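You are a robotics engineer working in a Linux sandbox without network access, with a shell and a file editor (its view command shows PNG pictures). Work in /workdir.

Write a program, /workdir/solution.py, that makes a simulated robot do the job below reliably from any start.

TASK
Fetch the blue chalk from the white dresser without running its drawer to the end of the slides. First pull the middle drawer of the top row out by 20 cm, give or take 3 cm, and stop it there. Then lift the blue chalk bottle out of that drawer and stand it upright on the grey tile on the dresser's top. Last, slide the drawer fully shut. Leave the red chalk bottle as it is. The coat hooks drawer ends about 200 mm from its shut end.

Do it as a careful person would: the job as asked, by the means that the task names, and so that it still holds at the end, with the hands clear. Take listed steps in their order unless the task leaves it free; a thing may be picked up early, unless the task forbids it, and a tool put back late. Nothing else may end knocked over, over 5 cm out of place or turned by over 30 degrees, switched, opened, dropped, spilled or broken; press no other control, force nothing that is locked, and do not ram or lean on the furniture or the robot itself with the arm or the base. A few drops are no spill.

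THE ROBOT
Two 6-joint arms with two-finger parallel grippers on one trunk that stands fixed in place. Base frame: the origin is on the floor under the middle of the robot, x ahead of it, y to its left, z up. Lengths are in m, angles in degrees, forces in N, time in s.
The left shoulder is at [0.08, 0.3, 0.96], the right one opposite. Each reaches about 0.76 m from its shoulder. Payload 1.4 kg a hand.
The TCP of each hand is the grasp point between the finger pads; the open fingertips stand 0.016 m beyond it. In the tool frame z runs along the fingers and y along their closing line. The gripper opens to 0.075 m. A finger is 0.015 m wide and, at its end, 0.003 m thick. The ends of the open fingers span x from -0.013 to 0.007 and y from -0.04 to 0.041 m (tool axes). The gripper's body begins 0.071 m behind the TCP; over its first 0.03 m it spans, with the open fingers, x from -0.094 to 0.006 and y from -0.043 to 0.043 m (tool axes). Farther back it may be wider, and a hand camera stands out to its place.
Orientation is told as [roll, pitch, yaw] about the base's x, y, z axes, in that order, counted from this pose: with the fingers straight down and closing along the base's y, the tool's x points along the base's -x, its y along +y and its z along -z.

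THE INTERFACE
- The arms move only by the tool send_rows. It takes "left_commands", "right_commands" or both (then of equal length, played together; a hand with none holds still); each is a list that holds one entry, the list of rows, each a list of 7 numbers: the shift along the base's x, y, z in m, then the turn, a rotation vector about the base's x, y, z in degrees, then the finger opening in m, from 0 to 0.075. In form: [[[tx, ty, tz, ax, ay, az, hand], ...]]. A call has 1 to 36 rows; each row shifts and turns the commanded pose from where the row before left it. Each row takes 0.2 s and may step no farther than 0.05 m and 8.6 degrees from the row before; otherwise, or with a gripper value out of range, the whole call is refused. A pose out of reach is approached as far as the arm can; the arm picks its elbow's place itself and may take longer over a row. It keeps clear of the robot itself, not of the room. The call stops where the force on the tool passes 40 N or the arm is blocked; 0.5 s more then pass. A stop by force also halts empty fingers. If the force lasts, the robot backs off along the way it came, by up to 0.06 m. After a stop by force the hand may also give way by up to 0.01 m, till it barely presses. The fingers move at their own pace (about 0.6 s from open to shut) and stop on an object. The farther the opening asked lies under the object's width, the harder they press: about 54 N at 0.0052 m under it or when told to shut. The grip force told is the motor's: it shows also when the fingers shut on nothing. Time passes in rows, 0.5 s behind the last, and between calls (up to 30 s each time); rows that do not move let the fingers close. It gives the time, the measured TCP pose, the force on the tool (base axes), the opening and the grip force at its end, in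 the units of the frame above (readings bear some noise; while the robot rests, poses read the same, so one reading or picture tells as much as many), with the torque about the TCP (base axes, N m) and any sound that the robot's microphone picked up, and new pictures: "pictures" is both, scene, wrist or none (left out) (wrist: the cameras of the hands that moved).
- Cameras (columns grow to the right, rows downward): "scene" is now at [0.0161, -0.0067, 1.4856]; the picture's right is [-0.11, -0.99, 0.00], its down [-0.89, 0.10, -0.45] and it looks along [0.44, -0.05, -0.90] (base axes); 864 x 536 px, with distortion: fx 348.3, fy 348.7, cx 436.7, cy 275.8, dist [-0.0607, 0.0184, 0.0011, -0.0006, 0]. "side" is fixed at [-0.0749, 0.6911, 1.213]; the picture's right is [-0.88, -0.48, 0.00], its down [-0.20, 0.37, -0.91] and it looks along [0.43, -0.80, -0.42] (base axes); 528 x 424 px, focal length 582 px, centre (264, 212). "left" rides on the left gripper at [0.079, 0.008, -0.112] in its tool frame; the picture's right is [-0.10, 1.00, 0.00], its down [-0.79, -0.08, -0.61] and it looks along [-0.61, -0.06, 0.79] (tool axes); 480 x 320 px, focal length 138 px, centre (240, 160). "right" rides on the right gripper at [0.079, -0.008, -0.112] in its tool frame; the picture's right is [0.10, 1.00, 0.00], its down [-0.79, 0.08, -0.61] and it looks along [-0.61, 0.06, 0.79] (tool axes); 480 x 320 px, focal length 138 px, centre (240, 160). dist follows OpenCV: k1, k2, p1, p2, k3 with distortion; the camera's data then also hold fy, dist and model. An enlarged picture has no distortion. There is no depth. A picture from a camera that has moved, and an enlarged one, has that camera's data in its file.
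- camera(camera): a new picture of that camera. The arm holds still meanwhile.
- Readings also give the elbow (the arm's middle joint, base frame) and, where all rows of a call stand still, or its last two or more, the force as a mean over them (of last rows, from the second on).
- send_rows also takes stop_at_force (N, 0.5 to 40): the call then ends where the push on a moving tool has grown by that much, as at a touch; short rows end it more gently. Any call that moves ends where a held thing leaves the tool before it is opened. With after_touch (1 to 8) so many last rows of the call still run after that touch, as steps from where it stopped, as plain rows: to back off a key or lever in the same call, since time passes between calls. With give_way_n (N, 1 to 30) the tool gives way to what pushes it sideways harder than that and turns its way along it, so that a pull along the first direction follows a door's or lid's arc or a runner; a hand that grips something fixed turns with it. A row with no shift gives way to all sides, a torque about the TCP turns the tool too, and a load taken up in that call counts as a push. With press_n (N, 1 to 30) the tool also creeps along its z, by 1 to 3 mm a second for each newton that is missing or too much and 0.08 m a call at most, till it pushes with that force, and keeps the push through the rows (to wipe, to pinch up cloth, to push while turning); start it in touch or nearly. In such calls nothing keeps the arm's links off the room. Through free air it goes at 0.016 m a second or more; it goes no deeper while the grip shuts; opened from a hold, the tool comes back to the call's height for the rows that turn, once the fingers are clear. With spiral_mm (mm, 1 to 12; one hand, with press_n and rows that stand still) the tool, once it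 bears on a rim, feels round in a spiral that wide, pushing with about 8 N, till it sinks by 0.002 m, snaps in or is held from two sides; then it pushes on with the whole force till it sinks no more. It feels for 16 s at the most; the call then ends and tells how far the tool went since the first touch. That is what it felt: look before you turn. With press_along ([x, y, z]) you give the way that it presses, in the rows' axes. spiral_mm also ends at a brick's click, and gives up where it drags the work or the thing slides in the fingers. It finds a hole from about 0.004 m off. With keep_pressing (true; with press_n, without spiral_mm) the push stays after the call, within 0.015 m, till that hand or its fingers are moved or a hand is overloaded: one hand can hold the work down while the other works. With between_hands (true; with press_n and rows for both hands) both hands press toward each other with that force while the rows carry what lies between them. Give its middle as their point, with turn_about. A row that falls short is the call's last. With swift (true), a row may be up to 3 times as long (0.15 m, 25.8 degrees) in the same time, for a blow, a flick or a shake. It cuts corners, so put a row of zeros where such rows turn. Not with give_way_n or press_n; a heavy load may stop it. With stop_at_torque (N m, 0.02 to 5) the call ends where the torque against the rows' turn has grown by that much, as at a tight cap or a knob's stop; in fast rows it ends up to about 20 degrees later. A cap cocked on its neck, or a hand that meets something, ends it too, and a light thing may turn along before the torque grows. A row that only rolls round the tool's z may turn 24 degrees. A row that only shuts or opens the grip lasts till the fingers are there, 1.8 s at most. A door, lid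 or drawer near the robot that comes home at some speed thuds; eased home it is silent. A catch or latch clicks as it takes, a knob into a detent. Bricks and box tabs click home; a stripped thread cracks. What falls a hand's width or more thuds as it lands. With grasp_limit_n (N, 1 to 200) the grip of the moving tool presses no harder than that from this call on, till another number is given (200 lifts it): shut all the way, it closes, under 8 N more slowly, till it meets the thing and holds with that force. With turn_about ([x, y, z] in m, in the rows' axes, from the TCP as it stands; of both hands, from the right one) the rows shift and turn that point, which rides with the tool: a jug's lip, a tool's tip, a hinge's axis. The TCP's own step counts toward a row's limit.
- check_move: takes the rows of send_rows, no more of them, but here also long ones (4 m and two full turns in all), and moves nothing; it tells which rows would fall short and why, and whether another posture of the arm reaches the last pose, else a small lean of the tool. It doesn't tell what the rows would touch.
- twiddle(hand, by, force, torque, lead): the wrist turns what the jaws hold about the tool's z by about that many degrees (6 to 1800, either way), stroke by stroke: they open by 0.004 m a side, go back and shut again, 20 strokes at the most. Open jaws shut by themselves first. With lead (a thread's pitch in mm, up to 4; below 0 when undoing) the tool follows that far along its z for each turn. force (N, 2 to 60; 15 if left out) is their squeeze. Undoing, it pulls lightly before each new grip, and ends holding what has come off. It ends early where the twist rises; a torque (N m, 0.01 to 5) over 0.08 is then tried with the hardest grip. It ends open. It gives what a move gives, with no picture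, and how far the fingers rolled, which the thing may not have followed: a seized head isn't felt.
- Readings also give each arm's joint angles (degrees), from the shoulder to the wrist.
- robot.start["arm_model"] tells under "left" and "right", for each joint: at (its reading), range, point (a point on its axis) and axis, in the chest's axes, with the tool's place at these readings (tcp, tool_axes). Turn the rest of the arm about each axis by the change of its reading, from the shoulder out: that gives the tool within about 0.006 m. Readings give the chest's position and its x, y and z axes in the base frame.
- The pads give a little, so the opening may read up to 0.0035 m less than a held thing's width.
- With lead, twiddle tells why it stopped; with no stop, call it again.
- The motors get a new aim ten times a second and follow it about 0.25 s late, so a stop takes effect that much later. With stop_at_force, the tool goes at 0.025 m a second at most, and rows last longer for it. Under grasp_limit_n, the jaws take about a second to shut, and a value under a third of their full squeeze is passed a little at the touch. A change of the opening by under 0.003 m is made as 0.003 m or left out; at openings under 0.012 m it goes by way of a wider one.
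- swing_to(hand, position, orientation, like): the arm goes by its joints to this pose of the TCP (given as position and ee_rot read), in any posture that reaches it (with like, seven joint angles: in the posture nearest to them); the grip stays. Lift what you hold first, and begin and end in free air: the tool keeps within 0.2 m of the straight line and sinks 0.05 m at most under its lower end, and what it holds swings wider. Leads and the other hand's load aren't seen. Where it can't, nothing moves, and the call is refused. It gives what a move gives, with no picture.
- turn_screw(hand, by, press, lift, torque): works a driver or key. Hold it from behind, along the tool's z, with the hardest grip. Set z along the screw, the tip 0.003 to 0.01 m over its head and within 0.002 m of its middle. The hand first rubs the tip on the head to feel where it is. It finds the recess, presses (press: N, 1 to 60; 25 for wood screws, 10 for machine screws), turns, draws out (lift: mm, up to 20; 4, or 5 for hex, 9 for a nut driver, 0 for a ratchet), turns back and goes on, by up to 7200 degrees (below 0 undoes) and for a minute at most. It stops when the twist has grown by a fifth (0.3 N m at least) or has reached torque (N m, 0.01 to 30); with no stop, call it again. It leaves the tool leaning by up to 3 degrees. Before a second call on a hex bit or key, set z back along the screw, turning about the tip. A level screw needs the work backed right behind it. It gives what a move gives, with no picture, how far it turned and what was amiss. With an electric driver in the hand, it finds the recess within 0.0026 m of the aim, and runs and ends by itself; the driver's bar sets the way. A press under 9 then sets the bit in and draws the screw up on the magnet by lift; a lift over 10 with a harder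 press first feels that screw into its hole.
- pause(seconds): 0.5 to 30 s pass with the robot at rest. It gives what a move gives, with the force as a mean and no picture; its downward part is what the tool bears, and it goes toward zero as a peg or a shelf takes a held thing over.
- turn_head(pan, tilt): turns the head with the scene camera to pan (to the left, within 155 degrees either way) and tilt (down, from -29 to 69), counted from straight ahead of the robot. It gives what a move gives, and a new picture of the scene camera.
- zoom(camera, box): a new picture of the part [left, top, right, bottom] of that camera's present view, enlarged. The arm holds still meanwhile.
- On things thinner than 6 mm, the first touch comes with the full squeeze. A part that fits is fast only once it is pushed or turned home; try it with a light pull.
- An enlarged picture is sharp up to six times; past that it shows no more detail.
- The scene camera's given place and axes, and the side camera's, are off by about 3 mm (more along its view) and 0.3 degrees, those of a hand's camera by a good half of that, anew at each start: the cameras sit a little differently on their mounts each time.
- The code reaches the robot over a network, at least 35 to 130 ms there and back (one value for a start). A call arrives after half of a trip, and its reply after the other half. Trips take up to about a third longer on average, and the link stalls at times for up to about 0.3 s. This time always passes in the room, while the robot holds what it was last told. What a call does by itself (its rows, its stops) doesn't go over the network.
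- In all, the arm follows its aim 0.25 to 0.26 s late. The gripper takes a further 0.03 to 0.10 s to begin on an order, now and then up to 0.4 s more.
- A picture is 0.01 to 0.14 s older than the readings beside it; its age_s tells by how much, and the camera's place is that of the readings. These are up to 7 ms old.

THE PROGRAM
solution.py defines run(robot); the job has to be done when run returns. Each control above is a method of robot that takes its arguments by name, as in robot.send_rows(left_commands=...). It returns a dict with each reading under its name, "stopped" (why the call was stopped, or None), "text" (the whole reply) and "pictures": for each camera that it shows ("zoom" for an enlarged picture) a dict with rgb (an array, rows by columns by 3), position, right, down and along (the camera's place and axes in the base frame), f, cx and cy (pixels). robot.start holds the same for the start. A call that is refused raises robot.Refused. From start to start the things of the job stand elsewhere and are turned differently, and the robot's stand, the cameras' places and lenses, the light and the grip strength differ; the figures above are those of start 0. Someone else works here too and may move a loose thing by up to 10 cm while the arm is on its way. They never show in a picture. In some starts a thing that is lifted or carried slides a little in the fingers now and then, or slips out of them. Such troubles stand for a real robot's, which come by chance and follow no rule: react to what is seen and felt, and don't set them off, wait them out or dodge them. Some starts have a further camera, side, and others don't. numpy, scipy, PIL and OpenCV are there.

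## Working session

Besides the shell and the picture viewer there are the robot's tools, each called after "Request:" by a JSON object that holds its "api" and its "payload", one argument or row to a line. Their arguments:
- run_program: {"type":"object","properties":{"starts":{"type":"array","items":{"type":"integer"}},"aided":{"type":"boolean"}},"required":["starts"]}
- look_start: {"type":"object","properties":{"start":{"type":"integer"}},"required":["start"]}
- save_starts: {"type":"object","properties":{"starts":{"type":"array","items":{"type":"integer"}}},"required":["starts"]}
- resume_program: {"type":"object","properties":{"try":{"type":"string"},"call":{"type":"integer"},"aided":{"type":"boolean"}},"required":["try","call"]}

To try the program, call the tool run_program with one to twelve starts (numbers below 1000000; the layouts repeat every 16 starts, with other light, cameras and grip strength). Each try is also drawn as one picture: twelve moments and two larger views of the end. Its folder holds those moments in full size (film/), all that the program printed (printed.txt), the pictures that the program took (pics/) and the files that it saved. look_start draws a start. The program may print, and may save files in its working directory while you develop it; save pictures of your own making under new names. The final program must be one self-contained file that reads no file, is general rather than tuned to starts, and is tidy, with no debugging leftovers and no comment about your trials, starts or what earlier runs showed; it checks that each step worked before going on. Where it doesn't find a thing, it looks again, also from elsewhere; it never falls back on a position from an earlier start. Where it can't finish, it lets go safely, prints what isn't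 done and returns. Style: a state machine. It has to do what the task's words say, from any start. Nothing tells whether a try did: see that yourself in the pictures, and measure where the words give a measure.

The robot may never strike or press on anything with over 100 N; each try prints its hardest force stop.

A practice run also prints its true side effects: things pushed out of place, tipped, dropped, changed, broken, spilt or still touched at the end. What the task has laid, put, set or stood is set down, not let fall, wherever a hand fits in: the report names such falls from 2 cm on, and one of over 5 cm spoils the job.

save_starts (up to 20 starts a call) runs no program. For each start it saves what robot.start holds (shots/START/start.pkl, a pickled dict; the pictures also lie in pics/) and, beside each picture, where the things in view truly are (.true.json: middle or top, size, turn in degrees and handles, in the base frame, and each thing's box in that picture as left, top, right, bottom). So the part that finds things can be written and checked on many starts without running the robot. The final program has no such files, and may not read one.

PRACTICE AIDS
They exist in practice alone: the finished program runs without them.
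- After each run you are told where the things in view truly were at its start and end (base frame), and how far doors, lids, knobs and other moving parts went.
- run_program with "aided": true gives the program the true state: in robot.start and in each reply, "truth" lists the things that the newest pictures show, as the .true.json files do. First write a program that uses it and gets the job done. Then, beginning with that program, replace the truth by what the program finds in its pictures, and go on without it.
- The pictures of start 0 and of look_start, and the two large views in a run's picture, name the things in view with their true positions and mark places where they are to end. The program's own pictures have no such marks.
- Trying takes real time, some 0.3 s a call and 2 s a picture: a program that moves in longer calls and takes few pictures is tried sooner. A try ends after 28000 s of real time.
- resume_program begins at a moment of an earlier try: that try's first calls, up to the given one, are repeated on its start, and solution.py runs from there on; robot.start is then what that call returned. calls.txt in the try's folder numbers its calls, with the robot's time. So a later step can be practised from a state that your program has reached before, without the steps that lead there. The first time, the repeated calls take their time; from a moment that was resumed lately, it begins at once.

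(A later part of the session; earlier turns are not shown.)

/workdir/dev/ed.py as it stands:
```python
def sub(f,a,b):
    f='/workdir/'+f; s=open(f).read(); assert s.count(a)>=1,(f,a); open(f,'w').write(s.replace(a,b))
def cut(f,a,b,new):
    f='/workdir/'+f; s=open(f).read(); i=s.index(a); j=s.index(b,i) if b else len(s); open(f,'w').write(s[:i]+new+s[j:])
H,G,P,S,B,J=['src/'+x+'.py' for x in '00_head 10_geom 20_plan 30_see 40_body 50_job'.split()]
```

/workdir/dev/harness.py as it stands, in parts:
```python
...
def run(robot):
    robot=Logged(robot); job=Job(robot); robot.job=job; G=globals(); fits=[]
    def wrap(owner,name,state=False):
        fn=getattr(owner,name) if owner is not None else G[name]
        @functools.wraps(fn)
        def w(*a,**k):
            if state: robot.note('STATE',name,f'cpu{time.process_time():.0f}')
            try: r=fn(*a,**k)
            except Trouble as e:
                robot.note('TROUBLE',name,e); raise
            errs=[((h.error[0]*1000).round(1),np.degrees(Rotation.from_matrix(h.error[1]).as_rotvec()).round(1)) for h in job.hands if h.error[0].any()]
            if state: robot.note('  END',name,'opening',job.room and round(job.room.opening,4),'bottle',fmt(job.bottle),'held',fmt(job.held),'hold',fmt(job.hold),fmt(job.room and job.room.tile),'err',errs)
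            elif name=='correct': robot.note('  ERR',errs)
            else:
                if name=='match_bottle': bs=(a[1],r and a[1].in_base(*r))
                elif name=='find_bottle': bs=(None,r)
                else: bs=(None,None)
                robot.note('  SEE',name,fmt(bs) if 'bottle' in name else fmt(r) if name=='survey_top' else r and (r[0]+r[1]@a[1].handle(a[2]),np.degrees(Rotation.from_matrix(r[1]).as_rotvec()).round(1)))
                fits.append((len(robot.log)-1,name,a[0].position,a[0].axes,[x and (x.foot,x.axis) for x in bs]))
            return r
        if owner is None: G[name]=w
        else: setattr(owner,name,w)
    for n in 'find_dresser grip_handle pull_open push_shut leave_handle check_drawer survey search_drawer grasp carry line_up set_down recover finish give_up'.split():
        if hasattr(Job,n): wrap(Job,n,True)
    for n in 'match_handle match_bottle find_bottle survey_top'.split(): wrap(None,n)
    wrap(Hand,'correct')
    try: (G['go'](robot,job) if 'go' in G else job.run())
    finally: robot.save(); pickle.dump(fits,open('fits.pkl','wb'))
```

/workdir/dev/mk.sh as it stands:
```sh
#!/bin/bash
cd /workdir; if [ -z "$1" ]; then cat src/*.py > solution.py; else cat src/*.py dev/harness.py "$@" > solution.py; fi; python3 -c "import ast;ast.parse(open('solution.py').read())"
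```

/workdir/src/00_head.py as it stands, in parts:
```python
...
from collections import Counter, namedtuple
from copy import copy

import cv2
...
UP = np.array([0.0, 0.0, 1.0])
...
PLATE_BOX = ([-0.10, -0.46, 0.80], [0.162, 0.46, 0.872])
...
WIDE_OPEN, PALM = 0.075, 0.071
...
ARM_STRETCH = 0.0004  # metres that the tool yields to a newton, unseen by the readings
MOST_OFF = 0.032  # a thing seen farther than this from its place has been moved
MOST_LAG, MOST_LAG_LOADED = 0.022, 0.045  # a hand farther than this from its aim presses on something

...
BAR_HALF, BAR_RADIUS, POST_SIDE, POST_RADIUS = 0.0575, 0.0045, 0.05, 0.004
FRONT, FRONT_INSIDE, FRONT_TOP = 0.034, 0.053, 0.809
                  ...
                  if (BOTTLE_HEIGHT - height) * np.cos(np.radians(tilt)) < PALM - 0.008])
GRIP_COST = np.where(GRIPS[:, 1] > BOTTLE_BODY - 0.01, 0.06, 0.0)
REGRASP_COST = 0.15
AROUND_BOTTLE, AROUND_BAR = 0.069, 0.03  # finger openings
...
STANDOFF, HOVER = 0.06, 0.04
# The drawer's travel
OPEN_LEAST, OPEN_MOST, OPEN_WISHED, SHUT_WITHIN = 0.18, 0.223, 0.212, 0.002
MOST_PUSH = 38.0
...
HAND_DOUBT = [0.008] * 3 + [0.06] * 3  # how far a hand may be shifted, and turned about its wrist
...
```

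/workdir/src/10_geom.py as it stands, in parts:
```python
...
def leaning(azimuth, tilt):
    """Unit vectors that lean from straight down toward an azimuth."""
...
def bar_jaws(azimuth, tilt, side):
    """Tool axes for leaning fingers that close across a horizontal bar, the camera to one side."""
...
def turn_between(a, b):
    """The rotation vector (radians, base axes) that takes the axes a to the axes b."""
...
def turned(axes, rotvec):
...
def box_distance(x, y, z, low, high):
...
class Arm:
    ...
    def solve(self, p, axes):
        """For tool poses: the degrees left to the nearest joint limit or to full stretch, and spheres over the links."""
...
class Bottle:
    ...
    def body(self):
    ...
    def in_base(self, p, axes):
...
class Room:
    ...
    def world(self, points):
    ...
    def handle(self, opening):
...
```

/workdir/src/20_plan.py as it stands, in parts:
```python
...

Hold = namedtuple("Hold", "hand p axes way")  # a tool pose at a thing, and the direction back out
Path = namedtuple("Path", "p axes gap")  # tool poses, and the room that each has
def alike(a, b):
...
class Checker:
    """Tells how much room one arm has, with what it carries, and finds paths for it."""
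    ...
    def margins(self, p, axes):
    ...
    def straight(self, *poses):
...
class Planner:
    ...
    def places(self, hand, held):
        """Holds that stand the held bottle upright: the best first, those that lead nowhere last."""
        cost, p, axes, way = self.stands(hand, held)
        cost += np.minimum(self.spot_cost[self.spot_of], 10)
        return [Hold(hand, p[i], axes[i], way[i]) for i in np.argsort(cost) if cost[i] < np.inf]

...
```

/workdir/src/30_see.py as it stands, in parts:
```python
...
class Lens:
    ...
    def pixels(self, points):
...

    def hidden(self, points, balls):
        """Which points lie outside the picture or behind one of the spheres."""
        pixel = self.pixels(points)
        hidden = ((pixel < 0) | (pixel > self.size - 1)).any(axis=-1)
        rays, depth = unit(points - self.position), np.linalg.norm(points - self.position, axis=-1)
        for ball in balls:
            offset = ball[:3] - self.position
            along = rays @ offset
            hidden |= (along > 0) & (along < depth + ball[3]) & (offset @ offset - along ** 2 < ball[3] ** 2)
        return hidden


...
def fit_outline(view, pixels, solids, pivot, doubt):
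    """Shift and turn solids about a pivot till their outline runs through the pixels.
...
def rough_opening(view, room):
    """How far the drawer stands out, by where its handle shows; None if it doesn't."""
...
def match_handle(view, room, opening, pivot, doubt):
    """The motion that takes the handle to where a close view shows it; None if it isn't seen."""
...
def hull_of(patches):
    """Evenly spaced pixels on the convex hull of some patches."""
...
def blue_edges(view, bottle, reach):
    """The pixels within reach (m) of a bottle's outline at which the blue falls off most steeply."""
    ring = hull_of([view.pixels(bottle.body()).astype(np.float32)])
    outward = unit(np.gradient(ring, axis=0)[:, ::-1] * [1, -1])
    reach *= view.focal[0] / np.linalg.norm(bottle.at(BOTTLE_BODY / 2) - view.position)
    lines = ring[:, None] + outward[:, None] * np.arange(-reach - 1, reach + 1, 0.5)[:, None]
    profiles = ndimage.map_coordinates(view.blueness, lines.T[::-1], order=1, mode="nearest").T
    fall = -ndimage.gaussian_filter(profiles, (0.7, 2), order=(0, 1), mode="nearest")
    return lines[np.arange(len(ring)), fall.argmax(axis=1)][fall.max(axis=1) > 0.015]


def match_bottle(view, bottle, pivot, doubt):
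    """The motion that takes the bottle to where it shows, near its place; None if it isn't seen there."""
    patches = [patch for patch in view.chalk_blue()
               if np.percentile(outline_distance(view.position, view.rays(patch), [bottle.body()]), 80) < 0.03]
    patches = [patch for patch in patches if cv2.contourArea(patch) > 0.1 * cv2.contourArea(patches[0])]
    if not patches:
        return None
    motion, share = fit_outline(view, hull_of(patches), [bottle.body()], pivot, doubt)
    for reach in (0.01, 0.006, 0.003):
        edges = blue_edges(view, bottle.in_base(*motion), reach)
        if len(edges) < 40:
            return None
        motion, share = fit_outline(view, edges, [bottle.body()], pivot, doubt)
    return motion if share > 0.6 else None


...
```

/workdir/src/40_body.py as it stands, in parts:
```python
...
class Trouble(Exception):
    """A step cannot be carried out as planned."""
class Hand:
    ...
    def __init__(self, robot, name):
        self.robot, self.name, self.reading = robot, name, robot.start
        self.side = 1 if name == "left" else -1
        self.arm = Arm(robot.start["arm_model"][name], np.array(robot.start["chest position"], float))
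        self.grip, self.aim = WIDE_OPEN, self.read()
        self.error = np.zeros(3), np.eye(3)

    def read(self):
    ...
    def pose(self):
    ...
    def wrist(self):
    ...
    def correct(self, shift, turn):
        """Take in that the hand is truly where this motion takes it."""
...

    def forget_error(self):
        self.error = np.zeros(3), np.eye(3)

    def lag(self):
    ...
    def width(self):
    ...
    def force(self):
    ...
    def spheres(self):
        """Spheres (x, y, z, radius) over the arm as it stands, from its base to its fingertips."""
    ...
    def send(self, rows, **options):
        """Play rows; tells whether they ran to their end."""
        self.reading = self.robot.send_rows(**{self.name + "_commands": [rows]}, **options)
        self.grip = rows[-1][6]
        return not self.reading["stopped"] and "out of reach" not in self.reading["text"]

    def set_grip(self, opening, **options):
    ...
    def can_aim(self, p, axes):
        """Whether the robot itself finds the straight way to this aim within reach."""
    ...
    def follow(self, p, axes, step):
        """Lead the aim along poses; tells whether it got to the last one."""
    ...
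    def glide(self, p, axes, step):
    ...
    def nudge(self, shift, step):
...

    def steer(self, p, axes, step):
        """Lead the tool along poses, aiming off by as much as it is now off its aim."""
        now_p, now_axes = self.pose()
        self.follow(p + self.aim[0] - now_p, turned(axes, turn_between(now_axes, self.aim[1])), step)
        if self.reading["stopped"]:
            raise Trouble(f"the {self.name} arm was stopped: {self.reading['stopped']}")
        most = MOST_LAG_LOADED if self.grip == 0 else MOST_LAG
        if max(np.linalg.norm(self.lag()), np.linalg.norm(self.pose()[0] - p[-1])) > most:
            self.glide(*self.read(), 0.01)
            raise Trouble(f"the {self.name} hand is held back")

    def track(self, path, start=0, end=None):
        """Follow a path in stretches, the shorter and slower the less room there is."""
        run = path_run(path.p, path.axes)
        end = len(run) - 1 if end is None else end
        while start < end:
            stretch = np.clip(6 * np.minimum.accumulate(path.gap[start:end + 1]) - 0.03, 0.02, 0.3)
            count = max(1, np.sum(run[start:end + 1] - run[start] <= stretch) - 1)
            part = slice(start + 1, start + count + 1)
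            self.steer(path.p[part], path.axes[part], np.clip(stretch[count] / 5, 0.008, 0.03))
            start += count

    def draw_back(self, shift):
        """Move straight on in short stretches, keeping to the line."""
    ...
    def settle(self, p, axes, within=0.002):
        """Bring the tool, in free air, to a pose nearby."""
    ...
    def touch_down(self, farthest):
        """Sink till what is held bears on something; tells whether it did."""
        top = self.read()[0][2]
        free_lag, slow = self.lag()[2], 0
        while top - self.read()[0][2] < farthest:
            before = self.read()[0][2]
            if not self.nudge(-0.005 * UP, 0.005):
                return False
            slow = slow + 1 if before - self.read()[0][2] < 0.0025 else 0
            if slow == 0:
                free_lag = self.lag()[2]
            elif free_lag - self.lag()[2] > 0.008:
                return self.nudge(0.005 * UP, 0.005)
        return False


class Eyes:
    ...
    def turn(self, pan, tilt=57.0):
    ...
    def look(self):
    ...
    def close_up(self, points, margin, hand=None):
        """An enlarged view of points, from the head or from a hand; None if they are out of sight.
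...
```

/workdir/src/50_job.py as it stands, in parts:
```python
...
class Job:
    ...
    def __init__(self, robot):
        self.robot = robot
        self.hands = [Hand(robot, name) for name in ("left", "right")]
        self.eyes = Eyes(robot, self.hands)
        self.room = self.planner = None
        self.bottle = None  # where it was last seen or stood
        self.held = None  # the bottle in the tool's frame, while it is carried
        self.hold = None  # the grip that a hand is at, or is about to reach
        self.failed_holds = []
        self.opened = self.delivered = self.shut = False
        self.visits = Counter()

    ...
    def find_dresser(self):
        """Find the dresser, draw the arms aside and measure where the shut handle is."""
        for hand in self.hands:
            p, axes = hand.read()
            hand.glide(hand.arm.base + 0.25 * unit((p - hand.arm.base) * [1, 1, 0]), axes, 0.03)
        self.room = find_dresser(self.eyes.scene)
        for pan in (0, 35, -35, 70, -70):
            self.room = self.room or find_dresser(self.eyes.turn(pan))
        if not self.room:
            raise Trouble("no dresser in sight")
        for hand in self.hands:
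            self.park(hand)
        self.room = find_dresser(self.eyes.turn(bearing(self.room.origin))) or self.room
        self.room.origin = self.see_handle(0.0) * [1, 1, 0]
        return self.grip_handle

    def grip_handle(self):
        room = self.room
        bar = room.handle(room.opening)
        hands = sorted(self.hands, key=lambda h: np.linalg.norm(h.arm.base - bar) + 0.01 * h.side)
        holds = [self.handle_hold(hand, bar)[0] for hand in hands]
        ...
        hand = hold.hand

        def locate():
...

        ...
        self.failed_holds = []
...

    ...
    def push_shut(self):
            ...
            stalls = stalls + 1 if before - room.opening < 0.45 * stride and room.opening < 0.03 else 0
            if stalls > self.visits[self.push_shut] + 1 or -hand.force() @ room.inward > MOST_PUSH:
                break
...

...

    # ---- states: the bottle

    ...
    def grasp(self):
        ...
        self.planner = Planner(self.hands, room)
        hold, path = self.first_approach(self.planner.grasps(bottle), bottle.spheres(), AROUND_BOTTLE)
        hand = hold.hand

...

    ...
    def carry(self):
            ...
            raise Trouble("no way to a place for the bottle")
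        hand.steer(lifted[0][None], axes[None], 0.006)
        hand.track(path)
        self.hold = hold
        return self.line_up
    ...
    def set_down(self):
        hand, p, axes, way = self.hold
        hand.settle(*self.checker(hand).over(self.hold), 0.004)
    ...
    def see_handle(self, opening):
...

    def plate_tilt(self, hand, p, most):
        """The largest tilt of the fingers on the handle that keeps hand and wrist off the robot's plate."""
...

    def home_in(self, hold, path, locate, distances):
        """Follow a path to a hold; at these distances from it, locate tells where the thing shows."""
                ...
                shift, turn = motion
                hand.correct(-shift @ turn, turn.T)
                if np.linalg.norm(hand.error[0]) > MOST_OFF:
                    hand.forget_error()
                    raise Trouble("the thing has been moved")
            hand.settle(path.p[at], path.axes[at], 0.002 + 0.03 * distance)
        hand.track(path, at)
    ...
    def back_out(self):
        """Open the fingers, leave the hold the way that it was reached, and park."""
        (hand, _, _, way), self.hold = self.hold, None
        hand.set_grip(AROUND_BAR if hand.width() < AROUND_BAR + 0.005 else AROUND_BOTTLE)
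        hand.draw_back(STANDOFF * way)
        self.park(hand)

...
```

View /workdir/dev/a.png

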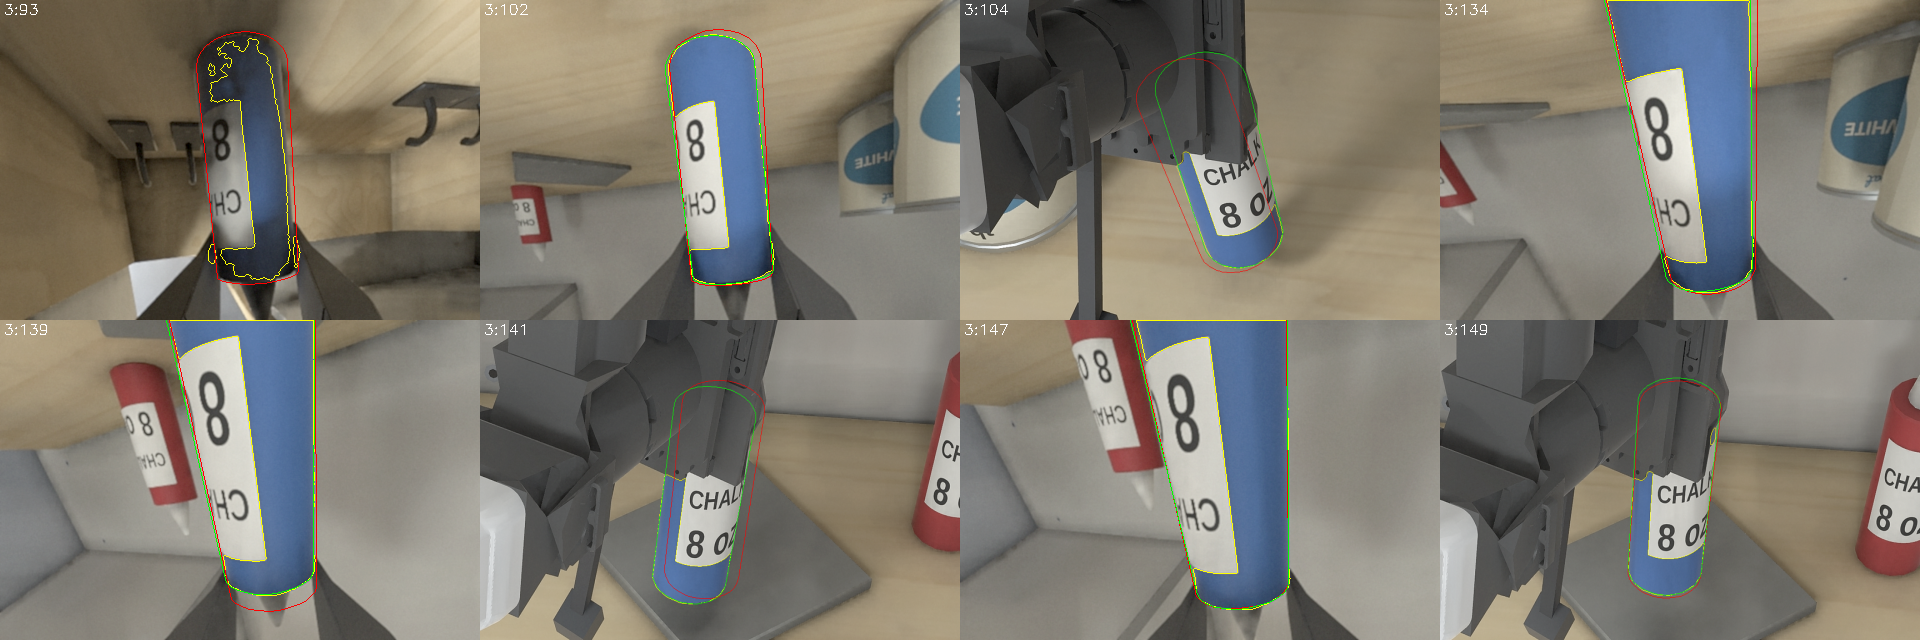

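```bash
cd /workdir && python3 - <<'EOF'
import sys; sys.path.insert(0,'dev')
from ed import *
# constants
sub(H,'MOST_LAG, MOST_LAG_LOADED = 0.022, 0.045','MOST_LAG, MOST_LAG_LOADED = 0.024, 0.055')
sub(H,'BOTTLE_BODY - 0.01, 0.06, 0.0)','BOTTLE_BODY - 0.01, 0.12, 0.0)')
cut(H,'OPEN_LEAST, OPEN_MOST','MOST_PUSH','''OPEN_LEAST, OPEN_AMPLE, OPEN_WISHED, OPEN_MOST = 0.177, 0.203, 0.213, 0.223
HALF_SHUT, SHUT_WITHIN = 0.13, 0.002
''')
# holds carry their finger opening
sub(P,'''Hold = namedtuple("Hold", "hand p axes way")  # a tool pose at a thing, and the direction back out''',
 '''Hold = namedtuple("Hold", "hand p axes way opening")  # a tool pose at a thing, the way back out and the jaws' gap''')
sub(P,'Hold(hand, p[i], axes[i], way[i])','Hold(hand, p[i], axes[i], way[i], AROUND_BOTTLE)')
# edges inside the picture only
sub(S,'''    return lines[np.arange(len(ring)), fall.argmax(axis=1)][fall.max(axis=1) > 0.015]''',
'''    edges = lines[np.arange(len(ring)), fall.argmax(axis=1)][fall.max(axis=1) > 0.015]
    return edges[view.shows(edges)]''')
sub(S,'''    def hidden(self, points, balls):
        """Which points lie outside the picture or behind one of the spheres."""
        pixel = self.pixels(points)
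        hidden = ((pixel < 0) | (pixel > self.size - 1)).any(axis=-1)
''','''    def shows(self, pixels):
        return ((pixels > 1) & (pixels < self.size - 2)).all(axis=-1)

    def hidden(self, points, balls):
        """Which points lie outside the picture or behind one of the spheres."""
        hidden = ~self.shows(self.pixels(points))
''')
sub(S,'''    motion, share = fit_outline(view, hull_of(patches), [bottle.body()], pivot, doubt)
    for reach in (0.01, 0.006, 0.003):
        edges = blue_edges(view, bottle.in_base(*motion), reach)
        if len(edges) < 40:
            return None
        motion, share = fit_outline(view, edges, [bottle.body()], pivot, doubt)
    return motion if share > 0.6 else None''','''    edges = hull_of(patches)
    for reach in (0.01, 0.006, 0.003, None):
        edges = edges[view.shows(edges)]
        if len(edges) < 30:
            return None
        motion, share = fit_outline(view, edges, [bottle.body()], pivot, doubt)
        if reach:
            edges = blue_edges(view, bottle.in_base(*motion), reach)
    return motion if share > 0.6 else None''')
sub(S,'''    edges = lines[np.arange(len(ring)), fall.argmax(axis=1)][fall.max(axis=1) > 0.015]
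    return edges[view.shows(edges)]''','''    return lines[np.arange(len(ring)), fall.argmax(axis=1)][fall.max(axis=1) > 0.015]''')
# hand
sub(B,'''    def forget_error(self):
        self.error = np.zeros(3), np.eye(3)
''','''    def start_afresh(self):
        """Forget the error; the hand, empty and in free air, is at its aim."""
        self.aim, self.error = self.read(), (np.zeros(3), np.eye(3))
''')
sub(B,'''        self.grip, self.aim = WIDE_OPEN, self.read()
        self.error = np.zeros(3), np.eye(3)
''','''        self.grip, self.aim, self.error = WIDE_OPEN, self.read(), (np.zeros(3), np.eye(3))
''')
sub(B,'''        return not self.reading["stopped"] and "out of reach" not in self.reading["text"]''','''        return not self.reading["stopped"]''')
cut(B,'    def steer(','    def track(','''    def steer(self, p, axes, step):
        """Lead the tool along poses, aiming off by as much as it now hangs off its aim."""
        most = MOST_LAG_LOADED if self.grip == 0 else MOST_LAG
        lag = self.lag() / max(1, np.linalg.norm(self.lag()) / (0.7 * most))
        twist = turn_between(self.read()[1], self.aim[1])
        axes = axes @ self.error[1].T
        if not self.follow(p - axes @ self.error[0] + lag, turned(axes, twist), step):
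            raise Trouble(f"the {self.name} arm was stopped: {self.reading['stopped']}")
        if np.linalg.norm(self.lag()) > most:
            self.glide(self.read()[0] + lag, turned(self.read()[1], twist), 0.01)
            raise Trouble(f"the {self.name} hand is held back")

''')
sub(B,'''            elif free_lag - self.lag()[2] > 0.008:
                return self.nudge(0.005 * UP, 0.005)''','''            elif free_lag - self.lag()[2] > 0.011:
                return self.nudge(0.006 * UP, 0.005)''')
sub(B,'''        free_lag, slow = self.lag()[2], 0
''','''        free_lag = self.lag()[2]
''')
sub(B,'''            slow = slow + 1 if before - self.read()[0][2] < 0.0025 else 0
            if slow == 0:
''','''            if before - self.read()[0][2] > 0.0025:
''')

cut(J,'    def grip_handle(self):','    # ---- states: the bottle','''    def grip_drawer(self):
        """Take the handle; or the front's upper edge, where the robot's plate leaves little room at the handle."""
        room = self.room
        hands = sorted(self.hands, key=lambda h: np.linalg.norm(h.arm.base - room.handle(room.opening)) + 0.01 * h.side)
        cramped = self.handle_hold(hands[0])[1] < 0.02
        self.by_edge = room.opening > HALF_SHUT + 0.02 and cramped if self.delivered else room.opening > HALF_SHUT - 0.02
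        holds = [self.edge_hold(hand) if self.by_edge else self.handle_hold(hand)[0] for hand in hands]
        hold, path = self.first_approach(holds, np.c_[room.bar(), np.full(9, BAR_RADIUS)])
        hand = hold.hand

        def locate():
            view = self.eyes.close_up(room.bar(), 0.035, hand)
            return view and match_handle(view, room, room.opening, hand.wrist(), HAND_DOUBT)

        self.home_in(hold, path, locate, (0.12, STANDOFF, 0.03))
        hand.set_grip(0.0, grasp_limit_n=200)
        if abs(hand.width() - (FRONT_INSIDE - FRONT if self.by_edge else 2 * BAR_RADIUS)) > 0.006:
            raise Trouble("the fingers missed the drawer")
        self.failed_holds = []
        return self.push_shut if self.delivered and not self.by_edge else self.slide

    def slide(self):
        """Slide the drawer to its mark, or as far as the robot's plate lets the hand go."""
        hand, room = self.hold.hand, self.room
        mark = HALF_SHUT if self.delivered else OPEN_WISHED
        tilts = np.arange(0, -26, -2.0) if self.by_edge else np.arange(35, 10, -2.0)
        zero = room.opening + hand.read()[0] @ room.inward
        for _ in range(12):
            room.opening = zero - (hand.read()[0] + ARM_STRETCH * hand.force()) @ room.inward
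            if abs(mark - room.opening) < 0.003 or hand.width() < BAR_RADIUS:
                break
            aim = hand.aim[0] - room.inward * np.clip(mark - room.opening, -0.04, 0.04)
            axes = next((axes for axes in self.off_plate(hand, aim, tilts) if hand.can_aim(aim, axes)), None)
            if axes is None or not hand.glide(aim, axes, 0.008):
                break
        return self.leave_drawer

    def push_shut(self):
        """Slide the drawer in, ease it home and press till it gives no further."""
        hand, room = self.hold.hand, self.room
        zero, pressed = room.opening + hand.read()[0] @ room.inward, 0.0
        for _ in range(40):
            before = room.opening
            stride = np.clip(room.opening - 0.015, 0.005, 0.04)
            axes = next(iter(self.off_plate(hand, hand.read()[0], np.arange(45, 10, -2.0))), self.hold.axes)
            if not hand.glide(hand.aim[0] + room.inward * stride, axes, 0.008 if stride > 0.01 else 0.001):
                break
            room.opening = zero - hand.read()[0] @ room.inward
            pressed = pressed + stride if before - room.opening < 0.45 * stride and room.opening < 0.03 else 0.0
            if pressed > 0.004 + 0.01 * self.visits[self.push_shut] or -hand.force() @ room.inward > MOST_PUSH:
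                break
        room.opening = max(room.opening, 0.0)
        return self.leave_drawer

    def leave_drawer(self):
        """Stop pulling or pushing, then let go."""
        hand = self.hold.hand
        self.hold = self.edge_hold(hand) if self.by_edge else self.handle_hold(hand)[0]
        hand.glide(hand.read()[0], self.hold.axes @ hand.error[1].T, 0.008)
        self.back_out()
        return self.check_drawer

    def check_drawer(self):
        room = self.room
        rough = rough_opening(self.eyes.look(), room)
        room.opening = (room.origin - self.see_handle(room.opening if rough is None else rough)) @ room.inward
        if self.delivered:
            self.shut = room.opening < SHUT_WITHIN * np.clip(self.visits[self.push_shut], 1, 3)
            return self.survey if self.shut else self.grip_drawer
        least = OPEN_AMPLE if self.visits[self.slide] < 3 and not self.opened else OPEN_LEAST
        self.opened = least <= room.opening <= OPEN_MOST
        return self.survey if self.opened else self.grip_drawer

''')
sub(J,'self.grip_handle','self.grip_drawer')
sub(J,'''        self.failed_holds = []
        self.opened =''','''        self.by_edge = False  # whether the drawer is taken by its front's edge
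        self.failed_holds = []
        self.opened =''')
sub(J,'bottle.spheres(), AROUND_BOTTLE)','bottle.spheres())')
sub(J,'''        hand.steer(lifted[0][None], axes[None], 0.006)
''','''        hand.settle(*lifted, 0.005)
''')
sub(J,'hand, p, axes, way = self.hold','hand, p, axes = self.hold[:3]')
cut(J,'    def plate_tilt(','    def home_in(','''    def off_plate(self, hand, p, tilts):
        """The tool's axes on the drawer, for those tilts that keep hand and wrist off the robot's plate."""
        axes = bar_jaws(self.room.yaw, tilts, hand.side) @ hand.error[1].T
        _, centres, radii = self.checker(hand).spheres(p, axes)
        return axes[(box_distance(*np.moveaxis(centres, -1, 0), *PLATE_BOX) - radii).min(axis=1) > 0.004]

    def handle_hold(self, hand):
        """The hold on the handle that has most room between plate and drawer; and that room."""
        room = self.room
        bar, tilts = room.handle(room.opening), np.arange(35, 9, -1.0)
        axes, ways = bar_jaws(room.yaw, tilts, hand.side), -leaning(room.yaw, tilts - 6)
        on_way = bar + np.multiply.outer(np.linspace(0, STANDOFF, 5), ways)
        checker = Checker(hand.arm, room, AROUND_BAR)
        checker.balls = checker.balls[checker.balls[:, 2] < -0.03]  # the fingertips have the same room at any tilt
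        gap = checker.margins(on_way, np.repeat([axes], 5, axis=0))[1].min(axis=0)
        best = np.argmax(np.minimum(gap, 0.03))
        return Hold(hand, bar + 0.002 * axes[best, :, 2], axes[best], ways[best], AROUND_BAR), gap[best]

    def edge_hold(self, hand):
        room = self.room
        p = room.world([(FRONT + FRONT_INSIDE) / 2 - room.opening, 0, FRONT_TOP - 0.022])
        return Hold(hand, p, bar_jaws(room.yaw, 0.0, hand.side), UP, AROUND_BOTTLE)

    def first_approach(self, holds, thing):
        """The first hold that hasn't failed and that a path leads to, past the thing's spheres; and that path."""
        fresh = [hold for hold in holds if not any(alike(hold, failed) for failed in self.failed_holds)]
        for hold in fresh[:10] + holds[:10]:
            hand, before = hold.hand, (hold.p + STANDOFF * hold.way, hold.axes)
            if hand.arm.solve(hold.p, hold.axes)[0] < 0:
                continue
            if hand.grip != hold.opening:
                hand.set_grip(hold.opening)
            route = self.checker(hand, thing).route(hand.pose(), before)
            if route:
                last = self.checker(hand).straight(before, (hold.p, hold.axes))
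                return hold, Path(*(np.concatenate(parts) for parts in zip(route, last)))
        raise Trouble("no clear way for the hand")

''')
sub(J,'''                hand.correct(-shift @ turn, turn.T)
                if np.linalg.norm(hand.error[0]) > MOST_OFF:
                    hand.forget_error()
                    raise Trouble("the thing has been moved")
''','''                if np.linalg.norm((hand.pose()[0] - shift) @ turn - hand.read()[0]) > MOST_OFF:
                    raise Trouble("the thing has been moved")
                hand.correct(-shift @ turn, turn.T)
''')
sub(J,'''        (hand, _, _, way), self.hold = self.hold, None
        hand.set_grip(AROUND_BAR if hand.width() < AROUND_BAR + 0.005 else AROUND_BOTTLE)
        hand.draw_back(STANDOFF * way)
''','''        (hand, p, _, way, opening), self.hold = self.hold, None
        hand.set_grip(opening)
        if np.linalg.norm(hand.pose()[0] - p) < STANDOFF:
            hand.draw_back(STANDOFF * way)
''')
sub(J,'''            hand.track(path)
        hand.forget_error()''','''            hand.track(path)
        hand.start_afresh()''')
sub(H,'from copy import copy\n','')
sub('dev/harness.py','find_dresser grip_handle pull_open push_shut leave_handle','find_dresser grip_drawer slide push_shut leave_drawer')
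EOF
dev/mk.sh dev/none.py
cat > dev/lg.sh <<'EOF'
#!/bin/bash
# lg.sh run start [awk-state-regex] [width]
f=/workdir/runs/$(printf %03d $1)_start$2/log.txt
grep -v "zoom {\|camera {" $f | sed -e 's/array(//g' -e 's/  */ /g' | awk -v re="^STATE ($3)" '$0 ~ /^STATE/ {f=($0 ~ re)} f' | cut -c1-${4:-170}
EOF
chmod +x dev/lg.sh
```

```text
(no output)
```

Request:
{"api": "run_program", "payload": {
  "starts": [3,6,13,15],
  "aided": true
}}

```text
start 3: the program ran to its end; ended at 317 s after 233 calls; force stops 0; side effects: none; picture: runs/015_start3/film.png
truly, at the start (base frame, m): coat hooks drawer middle [0.647, 0.05, 0.645], slid to 0.0 (shut 0.0, open 0.32); floor tile middle [0.785, -0.009, 0.844], turned 129.0 degrees; wall tile middle [0.596, -0.43, 0.864], turned -91.0 degrees; wall tile middle [0.596, -0.428, 0.85], turned -89.0 degrees; wall tile middle [0.596, -0.431, 0.857], turned -91.0 degrees; wall tile middle [0.596, -0.429, 0.843], turned -90.0 degrees; paint tin middle [0.611, 0.471, 0.901], turned -92.0 degrees; wall tile middle [0.685, -0.431, 0.864], turned -89.0 degrees; wall tile middle [0.686, -0.429, 0.857], turned -94.0 degrees; wall tile middle [0.686, -0.428, 0.85], turned -87.0 degrees; wall tile middle [0.686, -0.432, 0.843], turned -94.0 degrees; bulbs drawer middle [0.647, -0.386, 0.645], slid to 0.0 (shut 0.0, open 0.32); paint tin middle [0.734, 0.47, 0.901], turned -86.0 degrees; wood filler tub middle [0.61, 0.612, 0.882], turned -88.0 degrees; rosettes drawer middle [0.647, 0.486, 0.645], slid to 0.0 (shut 0.0, open 0.32)
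truly, at the end (base frame, m): coat hooks drawer middle [0.647, 0.05, 0.645], slid to -0.0 (shut 0.0, open 0.32); chalk bottle middle [0.746, -0.008, 0.929], turned -59.0 degrees; floor tile middle [0.785, -0.009, 0.844], turned 129.0 degrees; paint tin middle [0.611, 0.471, 0.901], turned -92.0 degrees; wall tile middle [0.596, -0.43, 0.864], turned -91.0 degrees; wall tile middle [0.596, -0.431, 0.857], turned -91.0 degrees; wall tile middle [0.596, -0.428, 0.85], turned -89.0 degrees; wall tile middle [0.596, -0.429, 0.843], turned -90.0 degrees; wood filler tub middle [0.61, 0.612, 0.882], turned -88.0 degrees
truly, parts that move: coat hooks drawer slides from 0 (shut) to 320 (open) mm: 0 at the start, 0 to 208.4 on the way, -0 at the end; bulbs drawer slides from 0 (shut) to 320 (open) mm: 0 at the start, 0 to 0 on the way, 0 at the end; rosettes drawer slides from 0 (shut) to 320 (open) mm: 0 at the start, 0 to 0 on the way, 0 at the end; spare drawer slides from 0 (shut) to 320 (open) mm: 0 at the start, 0 to 0 on the way, 0 at the end
set_down: the bottle found no footing
Done: the blue chalk stands on the tile and the drawer is shut.

start 6: the program ran to its end; ended at 257 s after 190 calls; force stops 0; side effects: none; picture: runs/015_start6/film.png
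truly, at the start (base frame, m): coat hooks drawer middle [0.647, -0.05, 0.645], slid to 0.0 (shut 0.0, open 0.32); floor tile middle [0.74, 0.024, 0.844], turned -155.0 degrees; paint tin middle [0.611, 0.371, 0.901], turned -92.0 degrees; wood filler tub middle [0.61, 0.512, 0.882], turned -88.0 degrees; wall tile middle [0.596, -0.528, 0.85], turned -89.0 degrees; wall tile middle [0.596, -0.53, 0.864], turned -91.0 degrees; wall tile middle [0.596, -0.529, 0.843], turned -90.0 degrees; wall tile middle [0.596, -0.531, 0.857], turned -91.0 degrees; paint tin middle [0.734, 0.37, 0.901], turned -86.0 degrees; rosettes drawer middle [0.647, 0.386, 0.645], slid to 0.0 (shut 0.0, open 0.32); wall tile middle [0.685, -0.531, 0.864], turned -89.0 degrees; bulbs drawer middle [0.647, -0.486, 0.645], slid to 0.0 (shut 0.0, open 0.32); wood filler tub middle [0.729, 0.512, 0.882], turned -86.0 degrees
truly, at the end (base frame, m): coat hooks drawer middle [0.647, -0.05, 0.645], slid to -0.0 (shut 0.0, open 0.32); chalk bottle middle [0.729, 0.026, 0.929], turned -29.0 degrees; floor tile middle [0.74, 0.024, 0.844], turned -155.0 degrees; wall tile middle [0.596, -0.53, 0.864], turned -91.0 degrees; wall tile middle [0.596, -0.531, 0.857], turned -91.0 degrees; wall tile middle [0.596, -0.528, 0.85], turned -89.0 degrees; wood filler tub middle [0.61, 0.512, 0.882], turned -88.0 degrees; wall tile middle [0.596, -0.529, 0.843], turned -90.0 degrees; paint tin middle [0.611, 0.371, 0.901], turned -92.0 degrees
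truly, parts that move: coat hooks drawer slides from 0 (shut) to 320 (open) mm: 0 at the start, 0 to 215.3 on the way, -0 at the end; rosettes drawer slides from 0 (shut) to 320 (open) mm: 0 at the start, 0 to 0 on the way, 0 at the end; bulbs drawer slides from 0 (shut) to 320 (open) mm: 0 at the start, 0 to 0 on the way, 0 at the end; spare drawer slides from 0 (shut) to 320 (open) mm: 0 at the start, 0 to 0 on the way, 0 at the end
Done: the blue chalk stands on the tile and the drawer is shut.

start 13: the program ran to its end; ended at 425 s after 305 calls; force stops 0; side effects: none; picture: runs/015_start13/film.png
truly, at the start (base frame, m): coat hooks drawer middle [0.647, -0.05, 0.645], slid to 0.0 (shut 0.0, open 0.32); floor tile middle [0.62, -0.051, 0.844], turned 53.0 degrees; paint tin middle [0.611, 0.371, 0.901], turned -92.0 degrees; chalk bottle middle [0.67, -0.23, 0.92], turned -90.0 degrees; wood filler tub middle [0.61, 0.512, 0.882], turned -88.0 degrees; wall tile middle [0.596, -0.528, 0.85], turned -89.0 degrees; wall tile middle [0.596, -0.53, 0.864], turned -91.0 degrees; wall tile middle [0.596, -0.529, 0.843], turned -90.0 degrees; wall tile middle [0.596, -0.531, 0.857], turned -91.0 degrees; paint tin middle [0.734, 0.37, 0.901], turned -86.0 degrees; rosettes drawer middle [0.647, 0.386, 0.645], slid to 0.0 (shut 0.0, open 0.32); wall tile middle [0.686, -0.529, 0.857], turned -94.0 degrees; wall tile middle [0.685, -0.531, 0.864], turned -89.0 degrees; wall tile middle [0.686, -0.528, 0.85], turned -87.0 degrees; wood filler tub middle [0.729, 0.512, 0.882], turned -86.0 degrees; bulbs drawer middle [0.647, -0.486, 0.645], slid to 0.0 (shut 0.0, open 0.32)
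truly, at the end (base frame, m): coat hooks drawer middle [0.647, -0.05, 0.645], slid to 0.0 (shut 0.0, open 0.32); chalk bottle middle [0.628, -0.057, 0.929], turned 45.0 degrees; floor tile middle [0.62, -0.051, 0.844], turned 53.0 degrees; wood filler tub middle [0.61, 0.512, 0.882], turned -88.0 degrees; wall tile middle [0.596, -0.53, 0.864], turned -91.0 degrees; paint tin middle [0.611, 0.371, 0.901], turned -92.0 degrees; wall tile middle [0.596, -0.531, 0.857], turned -91.0 degrees; wall tile middle [0.596, -0.528, 0.85], turned -89.0 degrees; wall tile middle [0.596, -0.529, 0.843], turned -90.0 degrees
truly, parts that move: coat hooks drawer slides from 0 (shut) to 320 (open) mm: 0 at the start, 0 to 214.3 on the way, 0 at the end; rosettes drawer slides from 0 (shut) to 320 (open) mm: 0 at the start, 0 to 0 on the way, 0 at the end; bulbs drawer slides from 0 (shut) to 320 (open) mm: 0 at the start, 0 to 0 on the way, 0 at the end; spare drawer slides from 0 (shut) to 320 (open) mm: 0 at the start, 0 to 0 on the way, 0 at the end
carry: the right arm was stopped: stopped in row 7 (right hand): the held thing left the tool; the commanded pose is now the measured one
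Done: the blue chalk stands on the tile and the drawer is shut.

start 15: the program ran to its end; ended at 330 s after 242 calls; force stops 0; side effects: none; picture: runs/015_start15/film.png
truly, at the start (base frame, m): coat hooks drawer middle [0.647, 0.0, 0.645], slid to 0.0 (shut 0.0, open 0.32); floor tile middle [0.741, -0.009, 0.844], turned -113.0 degrees; paint tin middle [0.611, 0.421, 0.901], turned -92.0 degrees; wall tile middle [0.596, -0.478, 0.85], turned -89.0 degrees; wall tile middle [0.596, -0.48, 0.864], turned -91.0 degrees; wall tile middle [0.596, -0.481, 0.857], turned -91.0 degrees; wall tile middle [0.596, -0.479, 0.843], turned -90.0 degrees; wood filler tub middle [0.61, 0.562, 0.882], turned -88.0 degrees; wall tile middle [0.686, -0.479, 0.857], turned -94.0 degrees; wall tile middle [0.685, -0.481, 0.864], turned -89.0 degrees; wall tile middle [0.686, -0.478, 0.85], turned -87.0 degrees; wall tile middle [0.686, -0.482, 0.843], turned -94.0 degrees; paint tin middle [0.734, 0.42, 0.901], turned -86.0 degrees; rosettes drawer middle [0.647, 0.436, 0.645], slid to 0.0 (shut 0.0, open 0.32); bulbs drawer middle [0.647, -0.436, 0.645], slid to 0.0 (shut 0.0, open 0.32); wood filler tub middle [0.729, 0.562, 0.882], turned -86.0 degrees
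truly, at the end (base frame, m): coat hooks drawer middle [0.647, 0.0, 0.645], slid to -0.0 (shut 0.0, open 0.32); chalk bottle middle [0.724, -0.012, 0.929], turned -153.0 degrees; floor tile middle [0.741, -0.009, 0.844], turned -113.0 degrees; wall tile middle [0.596, -0.48, 0.864], turned -91.0 degrees; wall tile middle [0.596, -0.481, 0.857], turned -91.0 degrees; wall tile middle [0.596, -0.478, 0.85], turned -89.0 degrees; wall tile middle [0.596, -0.479, 0.843], turned -90.0 degrees; paint tin middle [0.611, 0.421, 0.901], turned -92.0 degrees; wood filler tub middle [0.61, 0.562, 0.882], turned -88.0 degrees; wall tile middle [0.685, -0.481, 0.864], turned -89.0 degrees; wall tile middle [0.686, -0.479, 0.857], turned -94.0 degrees; wall tile middle [0.686, -0.478, 0.85], turned -87.0 degrees; wall tile middle [0.686, -0.482, 0.843], turned -94.0 degrees
truly, parts that move: coat hooks drawer slides from 0 (shut) to 320 (open) mm: 0 at the start, 0 to 210.9 on the way, -0 at the end; rosettes drawer slides from 0 (shut) to 320 (open) mm: 0 at the start, 0 to 0 on the way, 0 at the end; bulbs drawer slides from 0 (shut) to 320 (open) mm: 0 at the start, 0 to 0 on the way, 0 at the end; spare drawer slides from 0 (shut) to 320 (open) mm: 0 at the start, 0 to 0 on the way, 0 at the end
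Done: the blue chalk stands on the tile and the drawer is shut.
```

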